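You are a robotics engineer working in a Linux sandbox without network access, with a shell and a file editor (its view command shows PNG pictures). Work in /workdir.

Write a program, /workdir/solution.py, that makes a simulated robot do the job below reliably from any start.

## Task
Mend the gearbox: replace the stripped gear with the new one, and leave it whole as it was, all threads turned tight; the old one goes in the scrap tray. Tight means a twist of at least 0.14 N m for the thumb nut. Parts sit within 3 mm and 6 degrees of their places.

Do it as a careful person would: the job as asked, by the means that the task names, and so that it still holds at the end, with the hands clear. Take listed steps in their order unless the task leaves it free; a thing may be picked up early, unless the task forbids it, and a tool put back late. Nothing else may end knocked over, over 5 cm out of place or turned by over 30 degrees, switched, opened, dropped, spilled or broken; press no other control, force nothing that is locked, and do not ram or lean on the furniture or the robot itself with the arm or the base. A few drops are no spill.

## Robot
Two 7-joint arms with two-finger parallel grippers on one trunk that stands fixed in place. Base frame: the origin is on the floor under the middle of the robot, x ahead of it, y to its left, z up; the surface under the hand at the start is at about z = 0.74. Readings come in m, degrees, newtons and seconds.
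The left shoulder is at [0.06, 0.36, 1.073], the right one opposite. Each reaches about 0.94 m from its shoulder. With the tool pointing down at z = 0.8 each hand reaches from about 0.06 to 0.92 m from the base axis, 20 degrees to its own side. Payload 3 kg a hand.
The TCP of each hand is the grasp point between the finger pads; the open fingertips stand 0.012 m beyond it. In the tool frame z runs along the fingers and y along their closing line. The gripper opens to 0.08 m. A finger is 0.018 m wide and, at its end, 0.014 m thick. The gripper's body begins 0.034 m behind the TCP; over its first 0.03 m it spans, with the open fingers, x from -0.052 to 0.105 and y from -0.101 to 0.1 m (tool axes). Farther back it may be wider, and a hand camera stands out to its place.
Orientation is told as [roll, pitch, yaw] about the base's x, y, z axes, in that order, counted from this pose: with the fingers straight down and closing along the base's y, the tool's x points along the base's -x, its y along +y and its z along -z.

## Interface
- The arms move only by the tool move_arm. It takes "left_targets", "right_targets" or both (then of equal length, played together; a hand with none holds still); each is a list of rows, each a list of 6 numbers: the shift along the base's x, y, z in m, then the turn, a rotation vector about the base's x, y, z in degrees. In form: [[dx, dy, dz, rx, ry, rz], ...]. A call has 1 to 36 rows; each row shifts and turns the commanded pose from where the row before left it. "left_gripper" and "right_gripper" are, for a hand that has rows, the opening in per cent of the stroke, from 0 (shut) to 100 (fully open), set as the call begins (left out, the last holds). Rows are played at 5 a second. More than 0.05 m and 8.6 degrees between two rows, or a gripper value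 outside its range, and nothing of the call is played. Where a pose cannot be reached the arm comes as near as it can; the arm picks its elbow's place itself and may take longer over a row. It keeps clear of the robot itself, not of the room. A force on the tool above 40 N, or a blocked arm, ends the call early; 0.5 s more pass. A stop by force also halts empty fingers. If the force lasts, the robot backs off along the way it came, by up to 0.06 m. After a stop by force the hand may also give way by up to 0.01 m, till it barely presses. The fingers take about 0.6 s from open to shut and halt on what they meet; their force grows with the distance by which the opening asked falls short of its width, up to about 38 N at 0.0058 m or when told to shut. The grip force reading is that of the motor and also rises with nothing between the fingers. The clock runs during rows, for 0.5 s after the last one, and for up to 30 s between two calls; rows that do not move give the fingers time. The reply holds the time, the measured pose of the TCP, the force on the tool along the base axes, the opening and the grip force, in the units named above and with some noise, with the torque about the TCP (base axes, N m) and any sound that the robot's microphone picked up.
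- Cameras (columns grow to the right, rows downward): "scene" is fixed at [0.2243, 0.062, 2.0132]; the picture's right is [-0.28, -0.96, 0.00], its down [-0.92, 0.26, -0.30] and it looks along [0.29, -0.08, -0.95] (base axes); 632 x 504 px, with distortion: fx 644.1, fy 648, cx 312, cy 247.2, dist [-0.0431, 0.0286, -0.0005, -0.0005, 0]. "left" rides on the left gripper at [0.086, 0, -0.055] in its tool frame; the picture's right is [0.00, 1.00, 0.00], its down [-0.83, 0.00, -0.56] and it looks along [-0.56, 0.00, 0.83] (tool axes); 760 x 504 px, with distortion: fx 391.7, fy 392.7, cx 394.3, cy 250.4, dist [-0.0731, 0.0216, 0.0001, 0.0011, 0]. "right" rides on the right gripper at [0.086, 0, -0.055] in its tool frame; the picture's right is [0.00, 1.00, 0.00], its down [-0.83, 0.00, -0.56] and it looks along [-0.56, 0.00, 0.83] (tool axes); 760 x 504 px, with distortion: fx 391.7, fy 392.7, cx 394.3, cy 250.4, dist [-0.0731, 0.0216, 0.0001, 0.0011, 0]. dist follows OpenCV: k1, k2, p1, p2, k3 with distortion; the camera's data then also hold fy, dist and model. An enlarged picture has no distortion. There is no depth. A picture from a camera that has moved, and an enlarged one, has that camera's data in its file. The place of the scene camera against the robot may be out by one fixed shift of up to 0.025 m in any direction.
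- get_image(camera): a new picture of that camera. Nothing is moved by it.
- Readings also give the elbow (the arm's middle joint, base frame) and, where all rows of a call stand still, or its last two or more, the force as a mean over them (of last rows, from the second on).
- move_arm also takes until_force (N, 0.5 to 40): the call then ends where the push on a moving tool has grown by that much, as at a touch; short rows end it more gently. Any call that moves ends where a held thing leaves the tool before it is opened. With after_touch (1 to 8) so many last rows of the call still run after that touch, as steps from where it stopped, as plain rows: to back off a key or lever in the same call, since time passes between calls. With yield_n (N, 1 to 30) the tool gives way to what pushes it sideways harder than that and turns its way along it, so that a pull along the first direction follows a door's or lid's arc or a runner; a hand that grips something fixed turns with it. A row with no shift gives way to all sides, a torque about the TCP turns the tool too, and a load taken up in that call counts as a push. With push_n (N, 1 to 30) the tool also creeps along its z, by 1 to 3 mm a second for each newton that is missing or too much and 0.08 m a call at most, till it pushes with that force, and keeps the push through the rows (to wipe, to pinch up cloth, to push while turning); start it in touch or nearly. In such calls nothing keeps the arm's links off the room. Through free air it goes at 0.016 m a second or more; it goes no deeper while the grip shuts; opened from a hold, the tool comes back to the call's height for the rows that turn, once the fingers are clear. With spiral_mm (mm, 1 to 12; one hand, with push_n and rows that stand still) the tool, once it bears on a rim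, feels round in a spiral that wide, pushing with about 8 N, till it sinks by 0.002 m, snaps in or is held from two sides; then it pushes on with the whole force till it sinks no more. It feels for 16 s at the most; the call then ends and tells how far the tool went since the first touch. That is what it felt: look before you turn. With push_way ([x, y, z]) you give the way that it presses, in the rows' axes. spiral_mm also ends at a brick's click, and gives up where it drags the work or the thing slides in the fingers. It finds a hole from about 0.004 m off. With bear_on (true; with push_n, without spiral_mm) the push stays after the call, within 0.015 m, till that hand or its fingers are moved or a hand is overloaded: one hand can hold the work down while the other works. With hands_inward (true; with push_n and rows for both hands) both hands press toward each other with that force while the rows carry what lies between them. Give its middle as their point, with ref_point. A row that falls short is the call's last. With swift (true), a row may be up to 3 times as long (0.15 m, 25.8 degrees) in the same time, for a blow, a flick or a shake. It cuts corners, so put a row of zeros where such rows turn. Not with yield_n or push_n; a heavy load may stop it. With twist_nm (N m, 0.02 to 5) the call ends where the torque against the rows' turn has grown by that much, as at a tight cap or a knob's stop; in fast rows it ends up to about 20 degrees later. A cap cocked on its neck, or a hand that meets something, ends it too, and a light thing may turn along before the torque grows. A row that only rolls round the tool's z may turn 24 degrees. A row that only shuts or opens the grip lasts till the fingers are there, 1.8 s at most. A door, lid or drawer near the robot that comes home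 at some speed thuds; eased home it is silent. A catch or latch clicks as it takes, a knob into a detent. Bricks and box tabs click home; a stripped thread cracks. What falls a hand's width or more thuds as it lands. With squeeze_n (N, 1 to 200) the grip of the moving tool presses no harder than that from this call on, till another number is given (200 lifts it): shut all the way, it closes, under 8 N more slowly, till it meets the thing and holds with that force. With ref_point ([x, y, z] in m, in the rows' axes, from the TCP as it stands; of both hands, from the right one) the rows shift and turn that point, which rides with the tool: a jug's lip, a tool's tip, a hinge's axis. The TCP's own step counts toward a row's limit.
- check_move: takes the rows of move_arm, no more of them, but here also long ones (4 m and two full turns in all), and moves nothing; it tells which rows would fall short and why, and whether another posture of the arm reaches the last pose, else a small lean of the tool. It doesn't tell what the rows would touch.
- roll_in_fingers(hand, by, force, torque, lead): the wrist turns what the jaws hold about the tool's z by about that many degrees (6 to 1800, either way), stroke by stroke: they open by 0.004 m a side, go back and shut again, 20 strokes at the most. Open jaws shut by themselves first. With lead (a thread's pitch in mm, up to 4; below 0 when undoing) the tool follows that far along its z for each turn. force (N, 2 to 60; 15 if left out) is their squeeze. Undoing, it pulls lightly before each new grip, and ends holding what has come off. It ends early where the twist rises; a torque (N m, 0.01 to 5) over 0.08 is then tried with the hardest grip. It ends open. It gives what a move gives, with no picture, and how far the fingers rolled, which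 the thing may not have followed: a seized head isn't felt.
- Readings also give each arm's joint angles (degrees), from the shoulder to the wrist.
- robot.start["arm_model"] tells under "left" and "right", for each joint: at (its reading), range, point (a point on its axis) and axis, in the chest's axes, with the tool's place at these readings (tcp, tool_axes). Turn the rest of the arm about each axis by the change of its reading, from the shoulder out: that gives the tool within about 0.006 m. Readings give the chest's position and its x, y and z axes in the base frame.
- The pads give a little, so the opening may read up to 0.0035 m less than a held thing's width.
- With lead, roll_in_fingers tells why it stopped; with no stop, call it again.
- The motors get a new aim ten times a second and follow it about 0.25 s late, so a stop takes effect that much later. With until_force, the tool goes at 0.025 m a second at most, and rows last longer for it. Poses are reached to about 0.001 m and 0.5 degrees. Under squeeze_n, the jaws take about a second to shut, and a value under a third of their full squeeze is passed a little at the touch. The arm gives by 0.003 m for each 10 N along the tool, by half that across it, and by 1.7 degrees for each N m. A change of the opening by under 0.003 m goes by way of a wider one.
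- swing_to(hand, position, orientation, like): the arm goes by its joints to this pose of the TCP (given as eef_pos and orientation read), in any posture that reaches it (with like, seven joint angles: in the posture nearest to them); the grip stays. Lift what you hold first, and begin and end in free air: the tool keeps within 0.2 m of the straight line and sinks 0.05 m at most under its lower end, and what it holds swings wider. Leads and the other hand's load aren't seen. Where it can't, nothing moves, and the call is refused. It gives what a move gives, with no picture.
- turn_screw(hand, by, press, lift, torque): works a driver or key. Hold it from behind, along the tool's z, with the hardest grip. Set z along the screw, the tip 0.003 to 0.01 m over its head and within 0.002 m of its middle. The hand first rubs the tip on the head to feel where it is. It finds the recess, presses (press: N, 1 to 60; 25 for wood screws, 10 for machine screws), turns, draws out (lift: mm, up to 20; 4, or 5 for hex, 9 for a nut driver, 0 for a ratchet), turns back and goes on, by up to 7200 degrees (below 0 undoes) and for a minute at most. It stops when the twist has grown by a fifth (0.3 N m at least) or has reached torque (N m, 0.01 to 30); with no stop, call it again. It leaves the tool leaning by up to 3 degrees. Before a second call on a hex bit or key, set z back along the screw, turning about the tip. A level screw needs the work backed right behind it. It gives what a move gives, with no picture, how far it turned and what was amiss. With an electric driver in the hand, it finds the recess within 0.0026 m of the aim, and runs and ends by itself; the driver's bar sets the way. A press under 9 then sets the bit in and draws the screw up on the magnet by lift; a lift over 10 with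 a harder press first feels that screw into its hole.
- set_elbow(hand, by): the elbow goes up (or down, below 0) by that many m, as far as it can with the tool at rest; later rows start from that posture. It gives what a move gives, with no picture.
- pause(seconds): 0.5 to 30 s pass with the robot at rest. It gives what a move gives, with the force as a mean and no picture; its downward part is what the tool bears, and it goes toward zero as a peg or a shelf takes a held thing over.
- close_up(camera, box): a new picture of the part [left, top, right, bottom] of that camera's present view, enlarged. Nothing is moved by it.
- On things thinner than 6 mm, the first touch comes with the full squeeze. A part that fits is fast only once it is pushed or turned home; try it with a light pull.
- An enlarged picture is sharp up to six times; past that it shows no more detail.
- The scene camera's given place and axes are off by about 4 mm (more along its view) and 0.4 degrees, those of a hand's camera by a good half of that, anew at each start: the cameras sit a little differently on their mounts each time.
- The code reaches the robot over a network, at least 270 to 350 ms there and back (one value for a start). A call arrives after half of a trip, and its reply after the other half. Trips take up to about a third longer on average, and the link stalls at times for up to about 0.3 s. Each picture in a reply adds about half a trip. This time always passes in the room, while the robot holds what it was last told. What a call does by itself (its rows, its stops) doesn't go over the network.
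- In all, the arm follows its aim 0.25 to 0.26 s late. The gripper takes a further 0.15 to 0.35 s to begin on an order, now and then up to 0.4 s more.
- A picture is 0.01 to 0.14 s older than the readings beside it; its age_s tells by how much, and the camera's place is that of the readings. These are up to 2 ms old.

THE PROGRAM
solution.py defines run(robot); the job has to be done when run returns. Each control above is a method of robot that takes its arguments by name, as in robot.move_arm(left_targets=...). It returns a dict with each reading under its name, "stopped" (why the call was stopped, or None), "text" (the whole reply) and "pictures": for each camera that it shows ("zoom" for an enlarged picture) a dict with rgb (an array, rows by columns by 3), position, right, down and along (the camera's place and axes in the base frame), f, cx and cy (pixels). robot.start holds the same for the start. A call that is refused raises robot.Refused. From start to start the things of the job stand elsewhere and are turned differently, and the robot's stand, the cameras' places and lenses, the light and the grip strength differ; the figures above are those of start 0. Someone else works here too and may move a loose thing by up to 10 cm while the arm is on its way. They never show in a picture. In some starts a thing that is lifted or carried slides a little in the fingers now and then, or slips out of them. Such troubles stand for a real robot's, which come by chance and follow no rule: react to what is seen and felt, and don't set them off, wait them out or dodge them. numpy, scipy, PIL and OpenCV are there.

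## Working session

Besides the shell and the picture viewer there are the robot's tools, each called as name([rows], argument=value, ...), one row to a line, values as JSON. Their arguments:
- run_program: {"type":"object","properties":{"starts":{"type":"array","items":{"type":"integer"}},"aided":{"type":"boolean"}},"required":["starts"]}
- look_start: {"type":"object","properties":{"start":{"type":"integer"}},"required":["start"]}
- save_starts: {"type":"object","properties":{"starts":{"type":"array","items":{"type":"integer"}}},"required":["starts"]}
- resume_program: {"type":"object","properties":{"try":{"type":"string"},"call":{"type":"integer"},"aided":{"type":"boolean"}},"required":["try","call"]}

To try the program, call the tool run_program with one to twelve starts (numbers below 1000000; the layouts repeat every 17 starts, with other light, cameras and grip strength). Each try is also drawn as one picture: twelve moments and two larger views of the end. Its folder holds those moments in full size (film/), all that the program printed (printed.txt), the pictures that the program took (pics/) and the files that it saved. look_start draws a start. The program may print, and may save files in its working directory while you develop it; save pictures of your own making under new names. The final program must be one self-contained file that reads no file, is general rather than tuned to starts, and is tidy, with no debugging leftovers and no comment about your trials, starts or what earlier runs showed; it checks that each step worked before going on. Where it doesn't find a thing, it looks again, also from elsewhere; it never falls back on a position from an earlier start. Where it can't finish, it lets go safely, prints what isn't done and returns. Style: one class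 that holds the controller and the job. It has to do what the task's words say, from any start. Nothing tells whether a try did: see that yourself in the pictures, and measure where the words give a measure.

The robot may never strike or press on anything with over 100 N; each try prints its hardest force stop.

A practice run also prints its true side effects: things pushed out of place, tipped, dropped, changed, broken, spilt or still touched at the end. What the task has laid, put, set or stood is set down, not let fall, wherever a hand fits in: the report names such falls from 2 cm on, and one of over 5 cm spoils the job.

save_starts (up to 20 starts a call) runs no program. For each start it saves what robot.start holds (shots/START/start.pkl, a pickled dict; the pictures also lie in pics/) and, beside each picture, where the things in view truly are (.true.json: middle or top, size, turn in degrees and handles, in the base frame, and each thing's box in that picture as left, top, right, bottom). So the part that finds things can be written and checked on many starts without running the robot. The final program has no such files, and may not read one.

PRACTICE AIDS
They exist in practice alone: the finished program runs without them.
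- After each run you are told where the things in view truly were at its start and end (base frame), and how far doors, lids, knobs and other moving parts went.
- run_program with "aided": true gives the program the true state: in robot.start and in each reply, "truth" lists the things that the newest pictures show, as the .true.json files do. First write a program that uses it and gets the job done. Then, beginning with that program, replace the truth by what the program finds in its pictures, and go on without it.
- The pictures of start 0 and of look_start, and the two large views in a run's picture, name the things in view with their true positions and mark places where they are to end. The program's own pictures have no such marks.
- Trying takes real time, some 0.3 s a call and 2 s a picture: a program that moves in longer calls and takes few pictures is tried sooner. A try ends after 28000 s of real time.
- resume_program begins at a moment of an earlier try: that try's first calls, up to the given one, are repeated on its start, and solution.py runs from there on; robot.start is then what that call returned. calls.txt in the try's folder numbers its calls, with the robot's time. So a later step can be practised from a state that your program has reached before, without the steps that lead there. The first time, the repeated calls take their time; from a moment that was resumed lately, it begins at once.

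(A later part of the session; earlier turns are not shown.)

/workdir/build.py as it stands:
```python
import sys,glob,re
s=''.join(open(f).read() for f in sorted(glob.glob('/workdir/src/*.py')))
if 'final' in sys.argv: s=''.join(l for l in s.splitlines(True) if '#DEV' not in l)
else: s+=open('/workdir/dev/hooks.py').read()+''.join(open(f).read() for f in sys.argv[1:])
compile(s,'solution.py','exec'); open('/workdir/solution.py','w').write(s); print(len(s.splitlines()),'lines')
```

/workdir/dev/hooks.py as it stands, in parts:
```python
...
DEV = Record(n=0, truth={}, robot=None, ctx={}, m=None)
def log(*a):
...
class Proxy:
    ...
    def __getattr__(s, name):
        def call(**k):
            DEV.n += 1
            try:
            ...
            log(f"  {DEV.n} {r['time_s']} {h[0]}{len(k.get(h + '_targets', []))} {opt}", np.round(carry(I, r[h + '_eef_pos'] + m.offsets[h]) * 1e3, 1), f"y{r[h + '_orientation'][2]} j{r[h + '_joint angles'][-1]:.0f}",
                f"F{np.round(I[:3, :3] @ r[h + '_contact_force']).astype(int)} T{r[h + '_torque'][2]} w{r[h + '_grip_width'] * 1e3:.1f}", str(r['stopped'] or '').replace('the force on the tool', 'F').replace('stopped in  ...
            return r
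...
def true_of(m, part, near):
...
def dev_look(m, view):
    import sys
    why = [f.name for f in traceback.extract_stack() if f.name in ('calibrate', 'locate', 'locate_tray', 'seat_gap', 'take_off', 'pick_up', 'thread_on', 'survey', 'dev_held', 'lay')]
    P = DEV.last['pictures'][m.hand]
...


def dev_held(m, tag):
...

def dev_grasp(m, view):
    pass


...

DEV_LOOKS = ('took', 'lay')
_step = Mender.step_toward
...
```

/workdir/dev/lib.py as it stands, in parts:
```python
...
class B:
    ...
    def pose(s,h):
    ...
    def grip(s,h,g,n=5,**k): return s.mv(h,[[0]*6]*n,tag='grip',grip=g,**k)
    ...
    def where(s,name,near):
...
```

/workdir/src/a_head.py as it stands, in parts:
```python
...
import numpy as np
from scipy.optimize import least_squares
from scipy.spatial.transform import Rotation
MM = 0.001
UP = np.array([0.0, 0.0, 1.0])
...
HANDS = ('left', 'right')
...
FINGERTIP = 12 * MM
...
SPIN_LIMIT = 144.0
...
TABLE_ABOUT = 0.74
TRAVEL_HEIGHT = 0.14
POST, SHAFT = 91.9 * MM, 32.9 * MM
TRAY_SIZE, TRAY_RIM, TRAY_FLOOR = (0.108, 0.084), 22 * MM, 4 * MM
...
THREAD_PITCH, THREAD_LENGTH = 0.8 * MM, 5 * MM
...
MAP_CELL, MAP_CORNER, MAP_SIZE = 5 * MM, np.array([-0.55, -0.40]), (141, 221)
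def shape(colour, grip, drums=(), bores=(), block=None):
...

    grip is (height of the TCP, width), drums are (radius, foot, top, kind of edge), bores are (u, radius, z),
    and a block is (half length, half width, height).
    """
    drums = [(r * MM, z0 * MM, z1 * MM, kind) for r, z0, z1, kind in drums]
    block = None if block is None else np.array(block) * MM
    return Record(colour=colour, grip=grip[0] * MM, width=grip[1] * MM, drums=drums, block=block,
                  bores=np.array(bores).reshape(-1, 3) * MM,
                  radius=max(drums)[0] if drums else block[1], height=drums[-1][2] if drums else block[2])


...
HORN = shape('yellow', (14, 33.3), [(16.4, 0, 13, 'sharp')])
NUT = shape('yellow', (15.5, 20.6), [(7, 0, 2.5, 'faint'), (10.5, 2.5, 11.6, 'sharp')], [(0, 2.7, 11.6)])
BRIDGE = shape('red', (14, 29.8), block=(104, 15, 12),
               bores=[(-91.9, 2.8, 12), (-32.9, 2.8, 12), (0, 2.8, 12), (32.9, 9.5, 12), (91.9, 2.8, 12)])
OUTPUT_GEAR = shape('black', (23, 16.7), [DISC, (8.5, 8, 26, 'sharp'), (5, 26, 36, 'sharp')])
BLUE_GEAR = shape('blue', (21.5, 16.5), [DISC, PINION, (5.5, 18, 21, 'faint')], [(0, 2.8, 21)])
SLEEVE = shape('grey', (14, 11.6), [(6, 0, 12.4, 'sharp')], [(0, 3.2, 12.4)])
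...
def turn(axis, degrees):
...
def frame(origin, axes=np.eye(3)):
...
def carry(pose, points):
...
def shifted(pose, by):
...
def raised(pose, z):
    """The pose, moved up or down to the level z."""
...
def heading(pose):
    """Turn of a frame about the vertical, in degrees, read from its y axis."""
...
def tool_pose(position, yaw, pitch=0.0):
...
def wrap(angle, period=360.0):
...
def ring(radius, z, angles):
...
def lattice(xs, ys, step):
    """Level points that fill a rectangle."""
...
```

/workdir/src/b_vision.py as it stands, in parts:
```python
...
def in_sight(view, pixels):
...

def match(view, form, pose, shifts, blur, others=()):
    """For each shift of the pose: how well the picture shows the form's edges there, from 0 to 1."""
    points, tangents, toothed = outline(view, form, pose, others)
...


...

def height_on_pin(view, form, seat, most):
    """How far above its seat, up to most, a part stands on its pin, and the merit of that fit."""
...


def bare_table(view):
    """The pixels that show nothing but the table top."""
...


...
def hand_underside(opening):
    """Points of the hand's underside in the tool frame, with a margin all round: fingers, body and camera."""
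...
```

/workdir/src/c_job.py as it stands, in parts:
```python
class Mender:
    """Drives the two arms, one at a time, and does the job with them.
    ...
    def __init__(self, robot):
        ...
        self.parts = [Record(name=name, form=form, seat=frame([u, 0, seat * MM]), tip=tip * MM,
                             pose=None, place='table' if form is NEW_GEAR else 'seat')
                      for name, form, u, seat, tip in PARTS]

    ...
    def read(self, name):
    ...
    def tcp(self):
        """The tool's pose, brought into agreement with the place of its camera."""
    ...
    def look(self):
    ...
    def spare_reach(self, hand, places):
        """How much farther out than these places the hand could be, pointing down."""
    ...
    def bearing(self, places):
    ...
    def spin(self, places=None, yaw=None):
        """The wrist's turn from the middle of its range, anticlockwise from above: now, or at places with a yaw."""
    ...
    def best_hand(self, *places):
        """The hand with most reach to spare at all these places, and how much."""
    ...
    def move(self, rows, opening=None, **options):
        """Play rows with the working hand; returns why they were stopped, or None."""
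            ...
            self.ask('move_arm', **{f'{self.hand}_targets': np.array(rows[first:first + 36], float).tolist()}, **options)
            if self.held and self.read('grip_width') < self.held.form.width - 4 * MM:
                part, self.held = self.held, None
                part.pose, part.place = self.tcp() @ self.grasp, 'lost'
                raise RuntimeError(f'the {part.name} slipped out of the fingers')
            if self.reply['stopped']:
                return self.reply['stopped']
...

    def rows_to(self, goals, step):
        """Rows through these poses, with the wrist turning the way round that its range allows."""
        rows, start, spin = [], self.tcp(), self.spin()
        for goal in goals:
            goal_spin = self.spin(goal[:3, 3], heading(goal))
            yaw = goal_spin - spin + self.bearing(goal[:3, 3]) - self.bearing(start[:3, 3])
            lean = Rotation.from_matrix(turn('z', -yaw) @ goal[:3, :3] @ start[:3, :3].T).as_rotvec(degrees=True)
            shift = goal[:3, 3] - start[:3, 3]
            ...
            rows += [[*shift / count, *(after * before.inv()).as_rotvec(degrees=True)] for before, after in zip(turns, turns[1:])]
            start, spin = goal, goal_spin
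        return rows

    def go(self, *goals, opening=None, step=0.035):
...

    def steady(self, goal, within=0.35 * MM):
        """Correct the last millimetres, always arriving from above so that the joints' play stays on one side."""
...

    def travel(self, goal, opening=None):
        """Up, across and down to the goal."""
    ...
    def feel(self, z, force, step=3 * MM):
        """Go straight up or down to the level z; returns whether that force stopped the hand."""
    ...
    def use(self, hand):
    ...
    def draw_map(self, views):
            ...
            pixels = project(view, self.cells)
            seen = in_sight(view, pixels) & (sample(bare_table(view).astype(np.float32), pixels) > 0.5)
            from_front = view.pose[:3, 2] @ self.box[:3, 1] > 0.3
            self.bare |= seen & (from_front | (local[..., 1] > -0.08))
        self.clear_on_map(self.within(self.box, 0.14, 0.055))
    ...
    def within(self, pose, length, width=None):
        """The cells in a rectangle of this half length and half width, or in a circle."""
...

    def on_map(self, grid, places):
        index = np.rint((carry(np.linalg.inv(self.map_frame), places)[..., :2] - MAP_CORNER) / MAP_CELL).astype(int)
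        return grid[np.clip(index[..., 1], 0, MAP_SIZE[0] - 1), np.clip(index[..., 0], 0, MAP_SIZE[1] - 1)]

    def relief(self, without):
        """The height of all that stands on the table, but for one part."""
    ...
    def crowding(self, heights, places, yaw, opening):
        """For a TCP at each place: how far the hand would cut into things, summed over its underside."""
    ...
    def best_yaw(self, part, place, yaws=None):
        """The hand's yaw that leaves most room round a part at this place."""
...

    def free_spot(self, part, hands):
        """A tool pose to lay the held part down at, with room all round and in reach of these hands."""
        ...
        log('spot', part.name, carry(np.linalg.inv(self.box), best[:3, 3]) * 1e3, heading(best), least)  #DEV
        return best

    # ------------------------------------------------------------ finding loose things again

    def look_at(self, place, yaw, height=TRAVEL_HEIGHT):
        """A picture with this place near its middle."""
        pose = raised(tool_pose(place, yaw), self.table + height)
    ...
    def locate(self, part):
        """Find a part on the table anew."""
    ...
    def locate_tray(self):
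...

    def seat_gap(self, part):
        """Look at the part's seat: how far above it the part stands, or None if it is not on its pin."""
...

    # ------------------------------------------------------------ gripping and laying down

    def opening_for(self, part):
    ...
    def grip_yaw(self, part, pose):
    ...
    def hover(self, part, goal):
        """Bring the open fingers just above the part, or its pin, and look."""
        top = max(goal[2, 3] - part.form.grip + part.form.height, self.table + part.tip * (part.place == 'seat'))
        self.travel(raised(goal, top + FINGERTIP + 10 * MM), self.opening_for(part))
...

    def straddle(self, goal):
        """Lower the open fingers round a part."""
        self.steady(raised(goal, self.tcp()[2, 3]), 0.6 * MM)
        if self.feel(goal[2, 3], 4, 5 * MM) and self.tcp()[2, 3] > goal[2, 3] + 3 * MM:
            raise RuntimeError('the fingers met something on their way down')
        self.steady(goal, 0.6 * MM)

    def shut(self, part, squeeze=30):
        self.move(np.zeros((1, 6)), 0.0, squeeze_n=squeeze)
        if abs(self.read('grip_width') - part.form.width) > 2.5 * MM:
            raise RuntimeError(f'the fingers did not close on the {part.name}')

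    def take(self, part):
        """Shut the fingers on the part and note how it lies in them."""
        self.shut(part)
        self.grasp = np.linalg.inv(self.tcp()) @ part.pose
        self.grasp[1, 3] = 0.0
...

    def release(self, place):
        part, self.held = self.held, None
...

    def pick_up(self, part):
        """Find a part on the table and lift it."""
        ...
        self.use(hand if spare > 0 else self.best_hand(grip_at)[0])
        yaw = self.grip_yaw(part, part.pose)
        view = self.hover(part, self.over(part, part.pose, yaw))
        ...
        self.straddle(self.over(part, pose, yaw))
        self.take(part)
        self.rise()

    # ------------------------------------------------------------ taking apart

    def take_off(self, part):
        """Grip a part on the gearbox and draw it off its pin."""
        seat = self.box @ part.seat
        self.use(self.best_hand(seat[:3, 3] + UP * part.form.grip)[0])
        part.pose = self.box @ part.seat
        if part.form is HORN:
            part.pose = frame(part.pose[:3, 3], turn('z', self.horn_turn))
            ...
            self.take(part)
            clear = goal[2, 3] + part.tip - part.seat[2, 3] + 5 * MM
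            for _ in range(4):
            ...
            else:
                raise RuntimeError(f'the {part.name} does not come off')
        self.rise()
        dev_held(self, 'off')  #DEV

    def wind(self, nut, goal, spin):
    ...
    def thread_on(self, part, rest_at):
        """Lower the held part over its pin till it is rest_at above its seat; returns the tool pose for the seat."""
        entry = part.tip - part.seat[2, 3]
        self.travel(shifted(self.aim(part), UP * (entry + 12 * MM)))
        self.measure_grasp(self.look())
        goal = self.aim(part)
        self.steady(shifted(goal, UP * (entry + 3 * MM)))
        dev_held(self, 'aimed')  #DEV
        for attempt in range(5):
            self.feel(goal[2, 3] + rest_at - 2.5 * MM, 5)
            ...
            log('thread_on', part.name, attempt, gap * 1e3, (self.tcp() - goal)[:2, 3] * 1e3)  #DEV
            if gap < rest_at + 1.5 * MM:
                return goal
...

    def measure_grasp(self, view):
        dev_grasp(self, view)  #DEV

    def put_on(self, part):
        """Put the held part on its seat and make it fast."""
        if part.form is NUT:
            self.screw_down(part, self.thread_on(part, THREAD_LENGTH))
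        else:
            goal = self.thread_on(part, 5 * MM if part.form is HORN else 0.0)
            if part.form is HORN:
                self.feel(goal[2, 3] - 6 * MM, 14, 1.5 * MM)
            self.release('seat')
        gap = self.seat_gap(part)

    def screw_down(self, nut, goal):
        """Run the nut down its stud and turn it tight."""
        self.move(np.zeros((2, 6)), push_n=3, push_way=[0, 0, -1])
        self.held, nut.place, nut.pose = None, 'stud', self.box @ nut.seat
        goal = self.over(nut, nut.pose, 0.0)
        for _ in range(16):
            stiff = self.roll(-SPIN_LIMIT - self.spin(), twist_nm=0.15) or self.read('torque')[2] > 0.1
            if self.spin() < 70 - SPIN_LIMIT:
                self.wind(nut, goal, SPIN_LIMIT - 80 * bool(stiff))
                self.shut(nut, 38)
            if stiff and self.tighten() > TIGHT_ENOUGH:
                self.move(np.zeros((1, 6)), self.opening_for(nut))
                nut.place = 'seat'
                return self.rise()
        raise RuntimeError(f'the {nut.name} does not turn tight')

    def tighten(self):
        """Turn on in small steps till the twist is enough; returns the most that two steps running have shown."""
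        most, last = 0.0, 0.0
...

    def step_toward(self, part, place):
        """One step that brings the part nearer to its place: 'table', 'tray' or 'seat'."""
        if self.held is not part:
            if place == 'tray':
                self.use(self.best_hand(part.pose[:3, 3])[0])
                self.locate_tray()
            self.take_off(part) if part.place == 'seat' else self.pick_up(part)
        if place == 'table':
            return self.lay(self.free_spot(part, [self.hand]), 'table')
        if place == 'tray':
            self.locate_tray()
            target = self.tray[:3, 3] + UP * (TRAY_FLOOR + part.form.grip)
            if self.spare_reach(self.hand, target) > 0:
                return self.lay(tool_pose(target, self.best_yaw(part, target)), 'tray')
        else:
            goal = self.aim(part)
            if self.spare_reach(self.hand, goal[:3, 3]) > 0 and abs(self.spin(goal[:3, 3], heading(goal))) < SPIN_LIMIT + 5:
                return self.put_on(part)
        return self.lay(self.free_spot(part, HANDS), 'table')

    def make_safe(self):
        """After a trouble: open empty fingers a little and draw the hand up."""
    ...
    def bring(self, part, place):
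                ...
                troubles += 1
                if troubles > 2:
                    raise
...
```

```bash
cd /workdir && cp -r src dev/src_v1 && python3 - <<'E'
import re
p='src/a_head.py'; s=open(p).read()
s=s.replace('''TRAVEL_HEIGHT = 0.14
''','''TRAVEL_HEIGHT, CARRY_HEIGHT = 0.14, 0.04
''')
s=s.replace('''    and a block is (half length, half width, height).
    """
    drums = [(r * MM, z0 * MM, z1 * MM, kind) for r, z0, z1, kind in drums]
    block = None if block is None else np.array(block) * MM
    return Record(colour=colour, grip=grip[0] * MM, width=grip[1] * MM, drums=drums, block=block,
                  bores=np.array(bores).reshape(-1, 3) * MM,
                  radius=max(drums)[0] if drums else block[1], height=drums[-1][2] if drums else block[2])
''','''    and a block is (half length, half width, height).  The slack is how far the part can slide and still be held.
    """
    drums = [(r * MM, z0 * MM, z1 * MM, kind) for r, z0, z1, kind in drums]
    block = None if block is None else np.array(block) * MM
    radius, height = (max(drums)[0], drums[-1][2]) if drums else block[1:]
    return Record(colour=colour, grip=grip[0] * MM, width=grip[1] * MM, drums=drums, block=block,
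                  bores=np.array(bores).reshape(-1, 3) * MM, radius=radius, height=height,
                  slack=height - grip[0] * MM + FINGERTIP)
''')
s=s.replace("(21.5, 16.5)","(22.2, 16.5)")
s+='''

def hull(form, margin=0.0):
    """Points on the form's outer edges, set out by a margin."""
    if form.block is not None:
        length, width, height = form.block + [margin, margin, 0]
        return np.vstack([lattice([-length, length], [-width, width], 0.007) + UP * z for z in (0, height)])
    angles = np.linspace(0, 2 * np.pi, 24, endpoint=False)
    return np.vstack([ring((radius + margin) * share, z, angles)
                      for radius, *levels, _ in form.drums for z in levels for share in (1, 0.65, 0.3)])
'''
open(p,'w').write(s)

p='src/b_vision.py'; s=open(p).read()
s=s.replace('''def match(view, form, pose, shifts, blur, others=()):
    """For each shift of the pose: how well the picture shows the form's edges there, from 0 to 1."""''','''def match(view, form, pose, shifts, blur, others=(), contrast=0.15, teeth=1.0):
    """For each shift of the pose: how well the picture shows the form's edges there, from 0 to 1.

    An edge of this contrast counts half, and teeth is the weight of toothed edges.
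    """''')
s=s.replace('''    seen = in_sight(view, pixels)
    return (seen * steps ** 2 / (steps ** 2 + 0.15 ** 2)).sum(1) / np.maximum(seen.sum(1), 0.6 * len(points))
''','''    weights = np.where(toothed, teeth, 1.0)
    seen = in_sight(view, pixels) * weights
    return (seen * steps ** 2 / (steps ** 2 + contrast ** 2)).sum(1) / np.maximum(seen.sum(1), 0.6 * weights.sum())
''')
a=s.index('def height_on_pin'); b=s.index('def bare_table')
s=s[:a]+'''def slide_in_hand(view, form, pose):
    """How far below this pose the held part hangs."""
    drops = np.arange(-4 * MM, form.slack, 0.25 * MM)
    shifts = (lattice([-0.7 * MM, 0.7 * MM], [-0.7 * MM, 0.7 * MM], 0.7 * MM) - drops[:, None, None] * UP).reshape(-1, 3)
    scores = match(view, form, pose, shifts, 0.3 * MM, contrast=0.4, teeth=0.2)
    return drops[scores.reshape(len(drops), -1).mean(1).argmax()]


'''+s[b:]
s=s.replace("    return best\n\n\n\n\ndef patches","    return best\n\n\ndef patches")
open(p,'w').write(s)

p='src/c_job.py'; s=open(p).read()
s=s.replace('''            if self.held and self.read('grip_width') < self.held.form.width - 4 * MM:
                part, self.held = self.held, None
                part.pose, part.place = self.tcp() @ self.grasp, 'lost'
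                raise RuntimeError(f'the {part.name} slipped out of the fingers')
''','''            if self.held and (self.read('grip_width') < 5 * MM or self.read('grip_force') < 5):
                part, self.held = self.held, None
                part.pose, part.place = self.tcp() @ self.grasp, 'lost'
                raise RuntimeError(f'the {part.name} slipped out of the fingers')
''')
a=s.index('    def steady('); b=s.index('    def travel(')
s=s[:a]+'''    def steady(self, goal, within=0.6 * MM):
        """Correct the last millimetres; a small miss only in part, as every move ends with a little scatter."""
        for _ in range(3):
            now = self.tcp()
            miss = (goal - now)[:3, 3]
            log('steady', miss * 1e3, wrap(heading(now) - heading(goal)), _)  #DEV
            if np.hypot(*miss[:2]) < within and abs(miss[2]) < 2 * within and abs(wrap(heading(now) - heading(goal))) < 1:
                break
            aim = shifted(goal, -np.clip(0.4 * miss, -0.8 * MM, 0.8 * MM))
            self.go(shifted(aim, UP * 5 * MM), aim, step=6 * MM)

'''+s[b:]
a=s.index('    def free_spot('); b=s.index("    # ------------------------------------------------------------ finding loose")
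s=s[:a]+'''    def room(self, part, yaw):
        """For each cell: the bare table that would be left all round the part, standing there with this heading."""
        free = self.bare & (self.relief(part) == 0)
        room = cv2.distanceTransform(free.astype(np.uint8), cv2.DIST_L2, 5) * MAP_CELL - part.form.radius
        if part.form is not BRIDGE:
            return room
        spine = lattice([-0.09, 0.09], [0, 0], 0.015) @ turn('z', yaw).T
        return np.min([self.on_map(room, self.cells + point) for point in spine], axis=0)

    def effort(self, part, place):
        """For each cell: the length of the way to this place, where a stretch over other things counts manifold."""
        reach = self.spare_reach(self.hand, self.cells + UP * 0.08)
        toll = (1 + 8 * np.clip(1 - self.room(part, heading(self.box)) / 0.015, 0, 1) + 50 * (reach < 0.01)) * MAP_CELL
        effort = np.full(MAP_SIZE, 1e3)
        effort[self.cell_of(place)] = 0
        cross, square = (cv2.getStructuringElement(kind, (3, 3)) for kind in (cv2.MORPH_CROSS, cv2.MORPH_RECT))
        for _ in range(max(MAP_SIZE)):
            effort = np.min([effort, cv2.erode(effort, cross) + toll, cv2.erode(effort, square) + 1.4 * toll], axis=0)
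        return effort

    def route(self, part, start, end):
        """Places a centimetre or so apart, along the way of least effort."""
        effort, cells = np.pad(self.effort(part, end), 1, constant_values=np.inf), [self.cell_of(start)]
        while cells[-1] != self.cell_of(end):
            row, column = cells[-1]
            down, along = np.unravel_index(effort[row:row + 3, column:column + 3].argmin(), (3, 3))
            cells.append((row + down - 1, column + along - 1))
        places = gaussian_filter1d(self.cells[tuple(np.transpose(cells))], 2, axis=0, mode='nearest')
        return np.vstack([start, places[2:-2:2], end])

    def free_spot(self, part, hands):
        """A tool pose to lay the held part down at, with room all round and in reach of these hands."""
        heights, places = self.relief(part), self.cells[::2, ::2].reshape(-1, 3) + UP * part.form.grip
        places = places[np.min([self.spare_reach(hand, places) for hand in hands], axis=0) > 0.03]
        places = places[np.abs(carry(np.linalg.inv(self.box), places)[:, 0]) < 0.36]
        efforts = self.on_map(self.effort(part, carry(self.box, part.seat[:3, 3])), places)
        best, least = None, 10.0
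        for yaw in heading(self.box) + np.arange(0, 360, 30.0):
            laid = heading(tool_pose([0, 0, 0], yaw) @ self.grasp)
            if not len(places) or part.form is BRIDGE and abs(wrap(laid - heading(self.box))) > 65:
                continue
            gaps, spins = self.on_map(self.room(part, laid), places), np.abs(self.spin(places, yaw))
            costs = (0.6 * efforts + spins * 3e-4 + 12 * np.maximum(0.04 - gaps, 0)
                     + 100 * ((gaps < 0.012) | (spins > SPIN_LIMIT - 20)))
            order = np.argsort(costs)[:400]
            costs = costs[order] + 50 * self.crowding(heights, places[order], yaw, self.opening_for(part))
            if costs.min() < least:
                best, least = tool_pose(places[order[costs.argmin()]], yaw), costs.min()
        if best is None:
            raise RuntimeError(f'there is no room on the table for the {part.name}')
        log('spot', part.name, carry(np.linalg.inv(self.box), best[:3, 3]) * 1e3, heading(best), least)  #DEV
        return best

'''+s[b:]
s=s.replace('''    def on_map(self, grid, places):
        index = np.rint((carry(np.linalg.inv(self.map_frame), places)[..., :2] - MAP_CORNER) / MAP_CELL).astype(int)
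        return grid[np.clip(index[..., 1], 0, MAP_SIZE[0] - 1), np.clip(index[..., 0], 0, MAP_SIZE[1] - 1)]
''','''    def cell_of(self, places):
        index = np.rint((carry(np.linalg.inv(self.map_frame), places)[..., :2] - MAP_CORNER) / MAP_CELL).astype(int)
        return np.clip(index[..., 1], 0, MAP_SIZE[0] - 1), np.clip(index[..., 0], 0, MAP_SIZE[1] - 1)

    def on_map(self, grid, places):
        return grid[self.cell_of(places)]
''')
a=s.index('    def seat_gap('); b=s.index("    # ------------------------------------------------------------ gripping and laying")
s=s[:a]+s[b:]
a=s.index('    def straddle('); b=s.index("    def take(")
s=s[:a]+'''    def straddle(self, goal):
        """Lower the open fingers round a part."""
        self.steady(raised(goal, self.tcp()[2, 3]), 0.9 * MM)
        if self.feel(goal[2, 3], 4, 4 * MM) and self.tcp()[2, 3] > goal[2, 3] + 3 * MM:
            raise RuntimeError('the fingers met something on their way down')
        self.steady(goal)

    def shut(self, part, squeeze=30):
        for _ in range(3):
            if not self.move(np.zeros((1, 6)), 0.0, squeeze_n=squeeze):
                break
            self.move([[0, 0, 1.5 * MM, 0, 0, 0]], self.opening_for(part))
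        if abs(self.read('grip_width') - part.form.width) > 2.5 * MM or self.read('grip_force') < 10:
            raise RuntimeError(f'the fingers did not close on the {part.name}')

'''+s[b:]
a=s.index('    def release('); b=s.index("    def pick_up(")
s=s[:a]+'''    def measure_grasp(self):
        """Look whether the held part has slid in the fingers."""
        view, form = self.look(), self.held.form
        nominal = frame([*self.grasp[:2, 3], form.grip], self.grasp[:3, :3])
        self.grasp = shifted(nominal, UP * slide_in_hand(view, form, self.tcp() @ nominal))
        log('slide', self.held.name, (self.grasp[2, 3] - form.grip) * 1e3)  #DEV

    def release(self, place):
        part, self.held = self.held, None
        part.pose, part.place = self.tcp() @ self.grasp, place
        self.move(np.zeros((1, 6)), self.opening_for(part))

    def rise(self):
        now = self.tcp()
        if now[2, 3] < self.table + TRAVEL_HEIGHT - 0.01:
            self.go(raised(now, self.table + TRAVEL_HEIGHT), step=0.025)

    def clear_level(self, heights, pose):
        """The lowest level of the TCP at which the hand clears everything, and the held part does even if it slides."""
        form = self.held.form
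        hand, load = carry(pose, hand_underside(form.width)), carry(pose @ self.grasp, hull(form, 5 * MM))
        needs = (self.on_map(heights, hand) + 8 * MM - hand[:, 2],
                 np.maximum(self.on_map(heights, load) + form.slack + 4 * MM, CARRY_HEIGHT) - load[:, 2])
        return pose[2, 3] + self.table + max(need.max() for need in needs)

    def convey(self, goal):
        """Carry the held part to above the goal: low over the table, and round other things where it can."""
        now, heights = self.tcp(), self.relief(self.held)
        places = self.route(self.held, now[:3, 3], goal[:3, 3])
        shares = np.cumsum(0.05 + (self.on_map(heights, places) == 0))
        shares = (shares - shares[0]) / (shares[-1] - shares[0])
        yaw = self.swing(now, self.spin(), goal)
        poses = [frame(place, turn('z', yaw * share) @ now[:3, :3]) for place, share in zip(places, shares)]
        levels = maximum_filter1d([self.clear_level(heights, pose) for pose in poses], 5)
        poses = [raised(pose, level) for pose, level in zip(poses, levels)]
        dev_convey(self, poses)  #DEV
        self.go(*poses[:-1:2], raised(goal, levels[-1]), step=0.03)

    def lay(self, goal, place):
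        """Set the held part down with the tool at the goal."""
        part, floor = self.held, goal[2, 3] - self.held.form.grip
        self.convey(goal)
        dev_held(self, 'lay')  #DEV
        touched = self.feel(floor + self.grasp[2, 3] - 8 * MM, 2.5, 2.5 * MM)
        if self.tcp()[2, 3] - self.grasp[2, 3] > floor + 4 * MM:
            self.measure_grasp()
        gap = self.tcp()[2, 3] - self.grasp[2, 3] - floor
        log('lay', part.name, gap * 1e3)  #DEV
        if not touched or gap > 6 * MM:
            self.bare &= ~self.within(goal, 0.03)
            raise RuntimeError(f'the {part.name} did not come to stand on the {place}')
        self.release(place)
        self.rise()

'''+s[b:]
s=s.replace('''            goal_spin = self.spin(goal[:3, 3], heading(goal))
            yaw = goal_spin - spin + self.bearing(goal[:3, 3]) - self.bearing(start[:3, 3])
''','''            yaw = self.swing(start, spin, goal)
''').replace("            start, spin = goal, goal_spin\n","            start, spin = goal, self.spin(goal[:3, 3], heading(goal))\n")
s=s.replace('''    def rows_to(self, goals, step):
        """Rows through these poses, with the wrist turning the way round that its range allows."""
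''','''    def swing(self, start, spin, goal):
        """The hand's turn from a start with this spin to the goal, the way round that the wrist's range allows."""
        return self.spin(goal[:3, 3], heading(goal)) - spin + self.bearing(goal[:3, 3]) - self.bearing(start[:3, 3])

    def rows_to(self, goals, step):
''')
a=s.index('    def pick_up('); b=s.index("        yaw = self.grip_yaw(part, part.pose)")
s=s[:a]+'''    def use_hand_for(self, part, target):
        """Work with a hand that reaches the part and, if there is one, its target too."""
        grip_at = part.pose[:3, 3] + UP * part.form.grip
        hand, spare = self.best_hand(grip_at, target + UP * part.form.grip)
        self.use(hand if spare > 0 else self.best_hand(grip_at)[0])

    def pick_up(self, part, target):
        """Find a part on the table and grip it."""
        self.use_hand_for(part, target)
        self.locate(part)
        self.use_hand_for(part, target)
'''+s[b:]
s=s.replace('''        self.take(part)
        self.rise()

    # ---''','''        self.take(part)

    # ---''')
s=s.replace('''    def take_off(self, part):
        """Grip a part on the gearbox and draw it off its pin."""
        seat = self.box @ part.seat
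        self.use(self.best_hand(seat[:3, 3] + UP * part.form.grip)[0])
        part.pose = self.box @ part.seat
''','''    def take_off(self, part, target):
        """Grip a part on the gearbox and draw it off its pin."""
        self.use_hand_for(part, target)
        part.pose = shifted(self.box @ part.seat, UP * part.gap)
''')
s=s.replace("clear = goal[2, 3] + part.tip - part.seat[2, 3] + 5 * MM","clear = self.table + part.tip + part.form.grip + 5 * MM")
s=s.replace('''                raise RuntimeError(f'the {part.name} does not come off')
        self.rise()
        dev_held(self, 'off')  #DEV
''','''                raise RuntimeError(f'the {part.name} does not come off')
''')
s=s.replace("pose=None, place=","pose=None, gap=0.0, place=")
s=s.replace("self.table + part.tip * (part.place == 'seat'))","self.table + part.tip * (part.place in ('seat', 'pin')))")
s=s.replace('''        self.travel(shifted(self.aim(part), UP * (entry + 12 * MM)))
        self.measure_grasp(self.look())
        goal = self.aim(part)
        self.steady(shifted(goal, UP * (entry + 3 * MM)))
        dev_held(self, 'aimed')  #DEV
''','''        self.convey(self.aim(part))
        self.measure_grasp()
        goal = self.aim(part)
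        self.steady(shifted(goal, UP * (entry + 4 * MM)), 0.4 * MM)
''')
s=s.replace("if gap < rest_at + 1.5 * MM:","if gap < rest_at + 2 * MM:")
a=s.index("    def measure_grasp(self, view):"); b=s.index("    def screw_down(")
s=s[:a]+'''    def put_on(self, part):
        """Put the held part on its seat and make it fast."""
        if part.form is NUT:
            self.screw_down(part, self.thread_on(part, THREAD_LENGTH))
        else:
            goal = self.thread_on(part, 5 * MM if part.form is HORN else 0.0)
            if part.form is HORN:
                self.feel(goal[2, 3] - 6 * MM, 14, 1.5 * MM)
            self.release('pin')
        self.press_home(part)

    def press_home(self, part):
        """Press on the part's top with the fingertips, and feel from its height whether it is on its seat."""
        seat = self.box @ part.seat
        level = seat[2, 3] + part.form.height + FINGERTIP
        above = max(level, self.tcp()[2, 3] - part.form.grip + part.form.height + FINGERTIP) + 7 * MM
        goal = tool_pose([*seat[:2, 3], above], heading(self.tcp()))
        self.go(goal, step=0.015)
        self.move(np.zeros((2, 6)), 8 * MM if part.tip > part.seat[2, 3] + part.form.height else 2 * MM)
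        self.feel(level - 5 * MM, 14 if part.form is HORN else 4, 2 * MM)
        gap = self.tcp()[2, 3] - level
        log('press_home', part.name, gap * 1e3)  #DEV
        self.rise()
        part.gap, part.pose = max(gap, 0.0), shifted(seat, UP * gap)
        part.place = 'lost' if gap < -3 * MM else 'pin' if gap > 2 * MM else 'seat'
        if part.place != 'seat':
            raise RuntimeError(f'the {part.name} is not on its seat')

'''+s[b:]
s=s.replace("None, 'stud', self.box","None, 'pin', self.box")
s=s.replace('''                self.move(np.zeros((1, 6)), self.opening_for(nut))
                nut.place = 'seat'
                return self.rise()
''','''                return self.move(np.zeros((1, 6)), self.opening_for(nut))
''')
a=s.index("    def step_toward("); b=s.index("    def make_safe(")
s=s[:a]+'''    def step_toward(self, part, place):
        """One step that brings the part nearer to its place: 'table', 'tray' or 'seat'."""
        if self.held is not part:
            if place == 'tray':
                self.use(self.best_hand(self.tray[:3, 3])[0])
                self.locate_tray()
            target = (self.tray if place == 'tray' else self.box @ part.seat)[:3, 3]
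            self.take_off(part, target) if part.place in ('seat', 'pin') else self.pick_up(part, target)
        if place == 'tray':
            target = self.tray[:3, 3] + UP * (TRAY_FLOOR + part.form.grip)
            if self.spare_reach(self.hand, target) > 0:
                return self.lay(tool_pose(target, self.best_yaw(part, target)), 'tray')
        if place == 'seat':
            goal = self.aim(part)
            if self.spare_reach(self.hand, goal[:3, 3]) > 0 and abs(self.spin(goal[:3, 3], heading(goal))) < SPIN_LIMIT + 5:
                return self.put_on(part)
        return self.lay(self.free_spot(part, [self.hand] if place == 'table' else HANDS), 'table')

'''+s[b:]
s=s.replace("if troubles > 2:","if troubles > 5:")
open(p,'w').write(s)
p='src/a_head.py'; s=open(p).read()
s=s.replace("from scipy.optimize","from scipy.ndimage import gaussian_filter1d, maximum_filter1d\nfrom scipy.optimize")
open(p,'w').write(s)

p='dev/hooks.py'; s=open(p).read()
s=s.replace("w{r[h + '_grip_width'] * 1e3:.1f}\"","w{r[h + '_grip_width'] * 1e3:.1f} g{r[h + '_grip_force']:.0f}\"")
s=s.replace('''def dev_grasp(m, view):
    pass
''','''def dev_convey(m, poses):
    log('convey', ' '.join(str(np.round(carry(np.linalg.inv(m.box), p[:3, 3]) * 1e3).astype(int)).replace(' ', ',').replace(',,', ',').replace(',,', ',').replace('[,', '[') for p in poses[::4] + poses[-1:]))
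''')
s=s.replace("DEV_LOOKS = ('took', 'lay')","DEV_LOOKS = ()")
s=s.replace("'survey', 'dev_held', 'lay')","'survey', 'dev_held', 'lay', 'search', 'rescue', 'flip', 'dev_drop')")
open(p,'w').write(s)
E
cat > dev/drop.py <<'E'

# ---- experiment: let each part fall on its way off the gearbox, look from all round, and go on
RNG = np.random.default_rng(int(time.time() * 1000) % 100000)
class Dropped(Exception): pass
_cv = dev_convey
def dev_convey(m, poses):
    _cv(m, poses)
    dev_drop(m, poses)
def dev_drop(m, poses):
    part = m.held
    k = int(RNG.integers(0, 6))
    m.go(*poses[:k + 1], step=0.03)
    m.held = None
    at = carry(np.linalg.inv(m.box), m.tcp()[:3, 3]) * 1e3
    m.move(m.rows_to(poses[k + 1:k + 9:2], 0.03), float(m.read('grip_width')) + 4 * MM)
    m.rise()
    place = poses[min(k + 3, len(poses) - 1)][:3, 3]
    part.place = 'lost'
    for yaw, height in ((heading(m.box) + 90 + 90 * m.side, 0.26),):
        m.look_at(place, yaw, height)
    t = true_of(m, part, place)
    if t is None:
        log('DROP', part.name, at, 'not in view'); raise Dropped
    c = np.array(t['centre'])
    log('DROP', part.name, at, '->', carry(np.linalg.inv(m.box), c) * 1e3, 'tilt', t['tilt'], 'foot', round(t['foot_top_z'][0] * 1e3 - 740), m.reply['text'].count('thud'))
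    mid = heading(m.tcp()) - m.spin()
    for by in (0, 110, -110):
        m.look_at(c, mid + by, 0.15); DEV.ctx[DEV.n]['tag'] = 'drop'; DEV.ctx[DEV.n]['true'] = t
    part.pose = frame([*c[:2], t['foot_top_z'][0]], turn('z', t['yaw']))
    raise Dropped
def bring(self, part, place):
    if place == 'seat': raise RuntimeError('end of experiment')
    try:
        self.step_toward(part, 'table')
    except Dropped:
        part.place = 'table'
    except RuntimeError as e:
        log('TROUBLE', e); self.held = None; self.make_safe(); part.place = 'lost'
Mender.bring = bring
E
python build.py dev/drop.py
```

```text
1411 lines
```

run_program(starts=[3], aided=true)

```text
start 3: the program ran to its end; ended at 572 s after 286 calls; force stops 0; side effects: none; picture: runs/016_start3/film.png
truly, at the start (base frame, m): new gear middle [0.628, -0.137, 0.749], turned -129.0 degrees; spacer sleeve middle [0.782, 0.082, 0.796], turned -103.0 degrees; blue gear middle [0.775, 0.049, 0.792], turned -103.0 degrees; output gear middle [0.768, 0.017, 0.81], turned -103.0 degrees; red bridge middle [0.775, 0.049, 0.81], turned -103.0 degrees; thumb nut middle [0.795, 0.139, 0.822], turned -103.0 degrees; thumb nut middle [0.755, -0.04, 0.822], turned -103.0 degrees; round horn middle [0.768, 0.017, 0.826], turned -103.0 degrees; stripped gear middle [0.782, 0.082, 0.781], turned -103.0 degrees; scrap tray top [0.669, 0.057, 0.744], turned 116.0 degrees; lithium cell middle [0.538, -0.298, 0.778], turned -103.0 degrees; lithium cell middle [0.577, -0.307, 0.778], turned -103.0 degrees; lithium cell middle [0.527, -0.345, 0.778], turned -103.0 degrees; lithium cell middle [0.616, -0.316, 0.778], turned -103.0 degrees; lithium cell middle [0.566, -0.354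, 0.778], turned -103.0 degrees; lithium cell middle [0.655, -0.324, 0.778], turned -103.0 degrees
truly, at the end (base frame, m): new gear middle [0.628, -0.137, 0.749], turned -129.0 degrees; spacer sleeve middle [0.767, 0.198, 0.746], turned -82.0 degrees; blue gear middle [0.892, -0.01, 0.75], turned 96.0 degrees; output gear middle [0.737, 0.028, 0.791], turned -45.0 degrees; red bridge middle [0.729, 0.122, 0.76], turned -102.0 degrees; thumb nut middle [0.771, 0.176, 0.746], turned -16.0 degrees; thumb nut middle [0.772, -0.075, 0.746], turned -4.0 degrees; round horn middle [0.568, -0.01, 0.746], turned -87.0 degrees; stripped gear middle [0.755, 0.136, 0.777], turned -79.0 degrees; scrap tray top [0.666, 0.058, 0.744], turned 116.0 degrees; lithium cell middle [0.527, -0.345, 0.778], turned -103.0 degrees; lithium cell middle [0.566, -0.354, 0.778], turned -103.0 degrees; lithium cell middle [0.538, -0.298, 0.778], turned -103.0 degrees; lithium cell middle [0.605, -0.362, 0.778], turned -103.0 degrees; lithium cell middle [0.577, -0.307, 0.778], turned -103.0 degrees; pack lid middle [0.497, -0.524, 0.749], turned -103.0 degrees
Stopped: end of experiment. Not done: new gear to the seat, sleeve to the seat, blue gear to the seat, output gear to the seat, bridge to the seat, left nut to the seat, right nut to the seat, horn to the seat
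```

```bash
cd /workdir/runs && grep '^DROP\|^TROUBLE\|^convey\|^spot' 016_start3/log.txt | cut -c1-220; cd ..; python3 - <<'E'
import pickle,os
c=pickle.load(open('runs/016_start3/ctx.pkl','rb'))
ns=[n for n,k in c.items() if k.get('tag')=='drop'][::3]
os.system('python dev/mont.py runs/016_start3 3 0.62 '+' '.join(f'v{n:04d}.jpg' for n in ns))
E
```

```text
spot horn [ 130.05 -139.28   14.63] -102.66 0.52
convey [33,0,119] [75,-39,119] [115,-79,86] [130,-119,62] [130,-139,62]
DROP horn [ 75.37 -39.02 120.24] -> [ 103.11 -189.      6.49] tilt 180 foot 0 0
spot right nut [170.   50.   15.5] 77.41 0.26
convey [92,0,108] [130,39,105] [170,50,51] [170,50,51]
DROP right nut [101.2   10.26 108.51] -> [121.96  23.58   5.86] tilt 180 foot 0 0
spot left nut [-160.04  -59.61   16.13] -72.66 0.25
convey [-92,-1,108] [-130,-40,105] [-160,-60,59]
DROP left nut [-120.69  -29.14  107.84] -> [-122.85  -31.69    6.49] tilt 0 foot 0 0
spot bridge [-180.    -89.64   14.63] -132.66 0.88
convey [1,-1,117] [-40,-39,117] [-80,-59,83] [-120,-63,60] [-160,-80,59] [-180,-90,59]
DROP bridge [-51.05 -48.52 116.64] -> [-61.4  -58.88  20.49] tilt 11 foot 0 0
spot output gear [ 290.06 -149.1    23.63] -102.66 0.67
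convey [33,1,124] [75,-39,124] [115,-79,84] [150,-119,63] [180,-157,63] [220,-164,63] [260,-150,63] [290,-149,63]
DROP output gear [ 32.59   0.89 124.59] -> [ 21.42 -35.16  58.49] tilt 55 foot 21 0
TROUBLE the fingers met something on their way down
spot sleeve [ -99.96 -129.55   14.63] -72.66 0.55
convey [-33,1,101] [-75,-40,83] [-100,-80,59] [-100,-119,59] [-100,-130,59]
DROP sleeve [-76.3  -39.05  82.04] -> [-95.93 -42.04  26.49] tilt 16 foot 17 0
spot stripped gear [-109.95 -139.56   22.83] -72.66 0.68
convey [-36,0,106] [-75,-40,106] [-108,-80,66] [-110,-119,62] [-110,-140,62]
DROP stripped gear [-64.94 -29.26 106.39] -> [-80.32 -38.53  37.49] tilt 8 foot 23 0
```

View /workdir/pics/m.png

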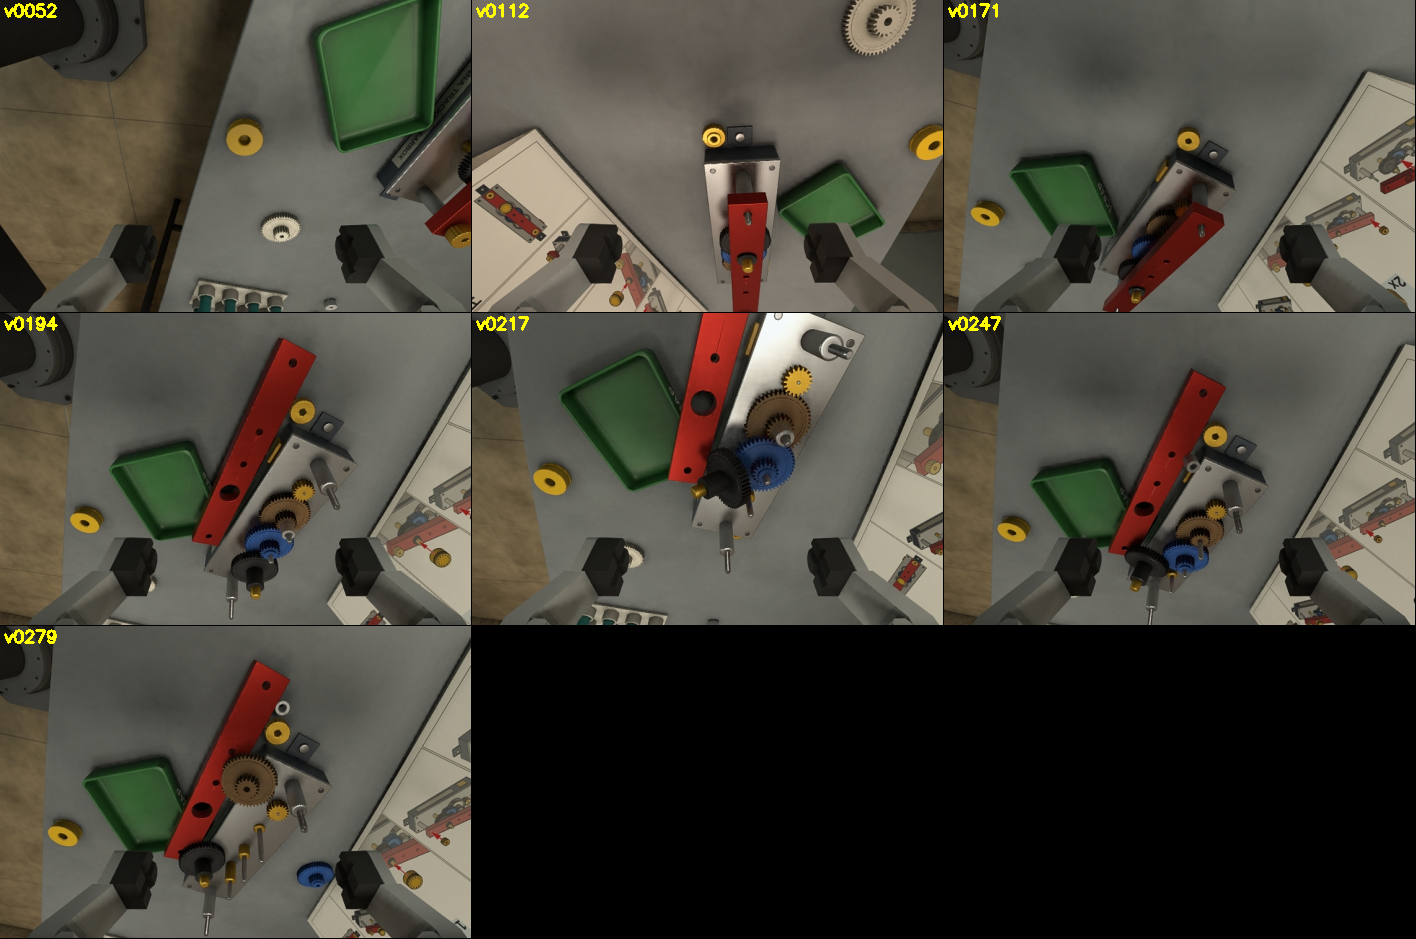

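```bash
cd /workdir && python3 - <<'E'
p='src/c_job.py'; s=open(p).read()
s=s.replace('''            down, along = np.unravel_index(effort[row:row + 3, column:column + 3].argmin(), (3, 3))
''','''            slopes = (effort[row:row + 3, column:column + 3] - effort[row + 1, column + 1]) / lengths
            down, along = np.unravel_index(slopes.argmin(), (3, 3))
''').replace('''        while cells[-1] != self.cell_of(end):
''','''        lengths = np.maximum(np.hypot(*np.indices((3, 3)) - 1), 1)
        while cells[-1] != self.cell_of(end):
''')
open(p,'w').write(s)
E
python build.py
```

```text
1374 lines
```

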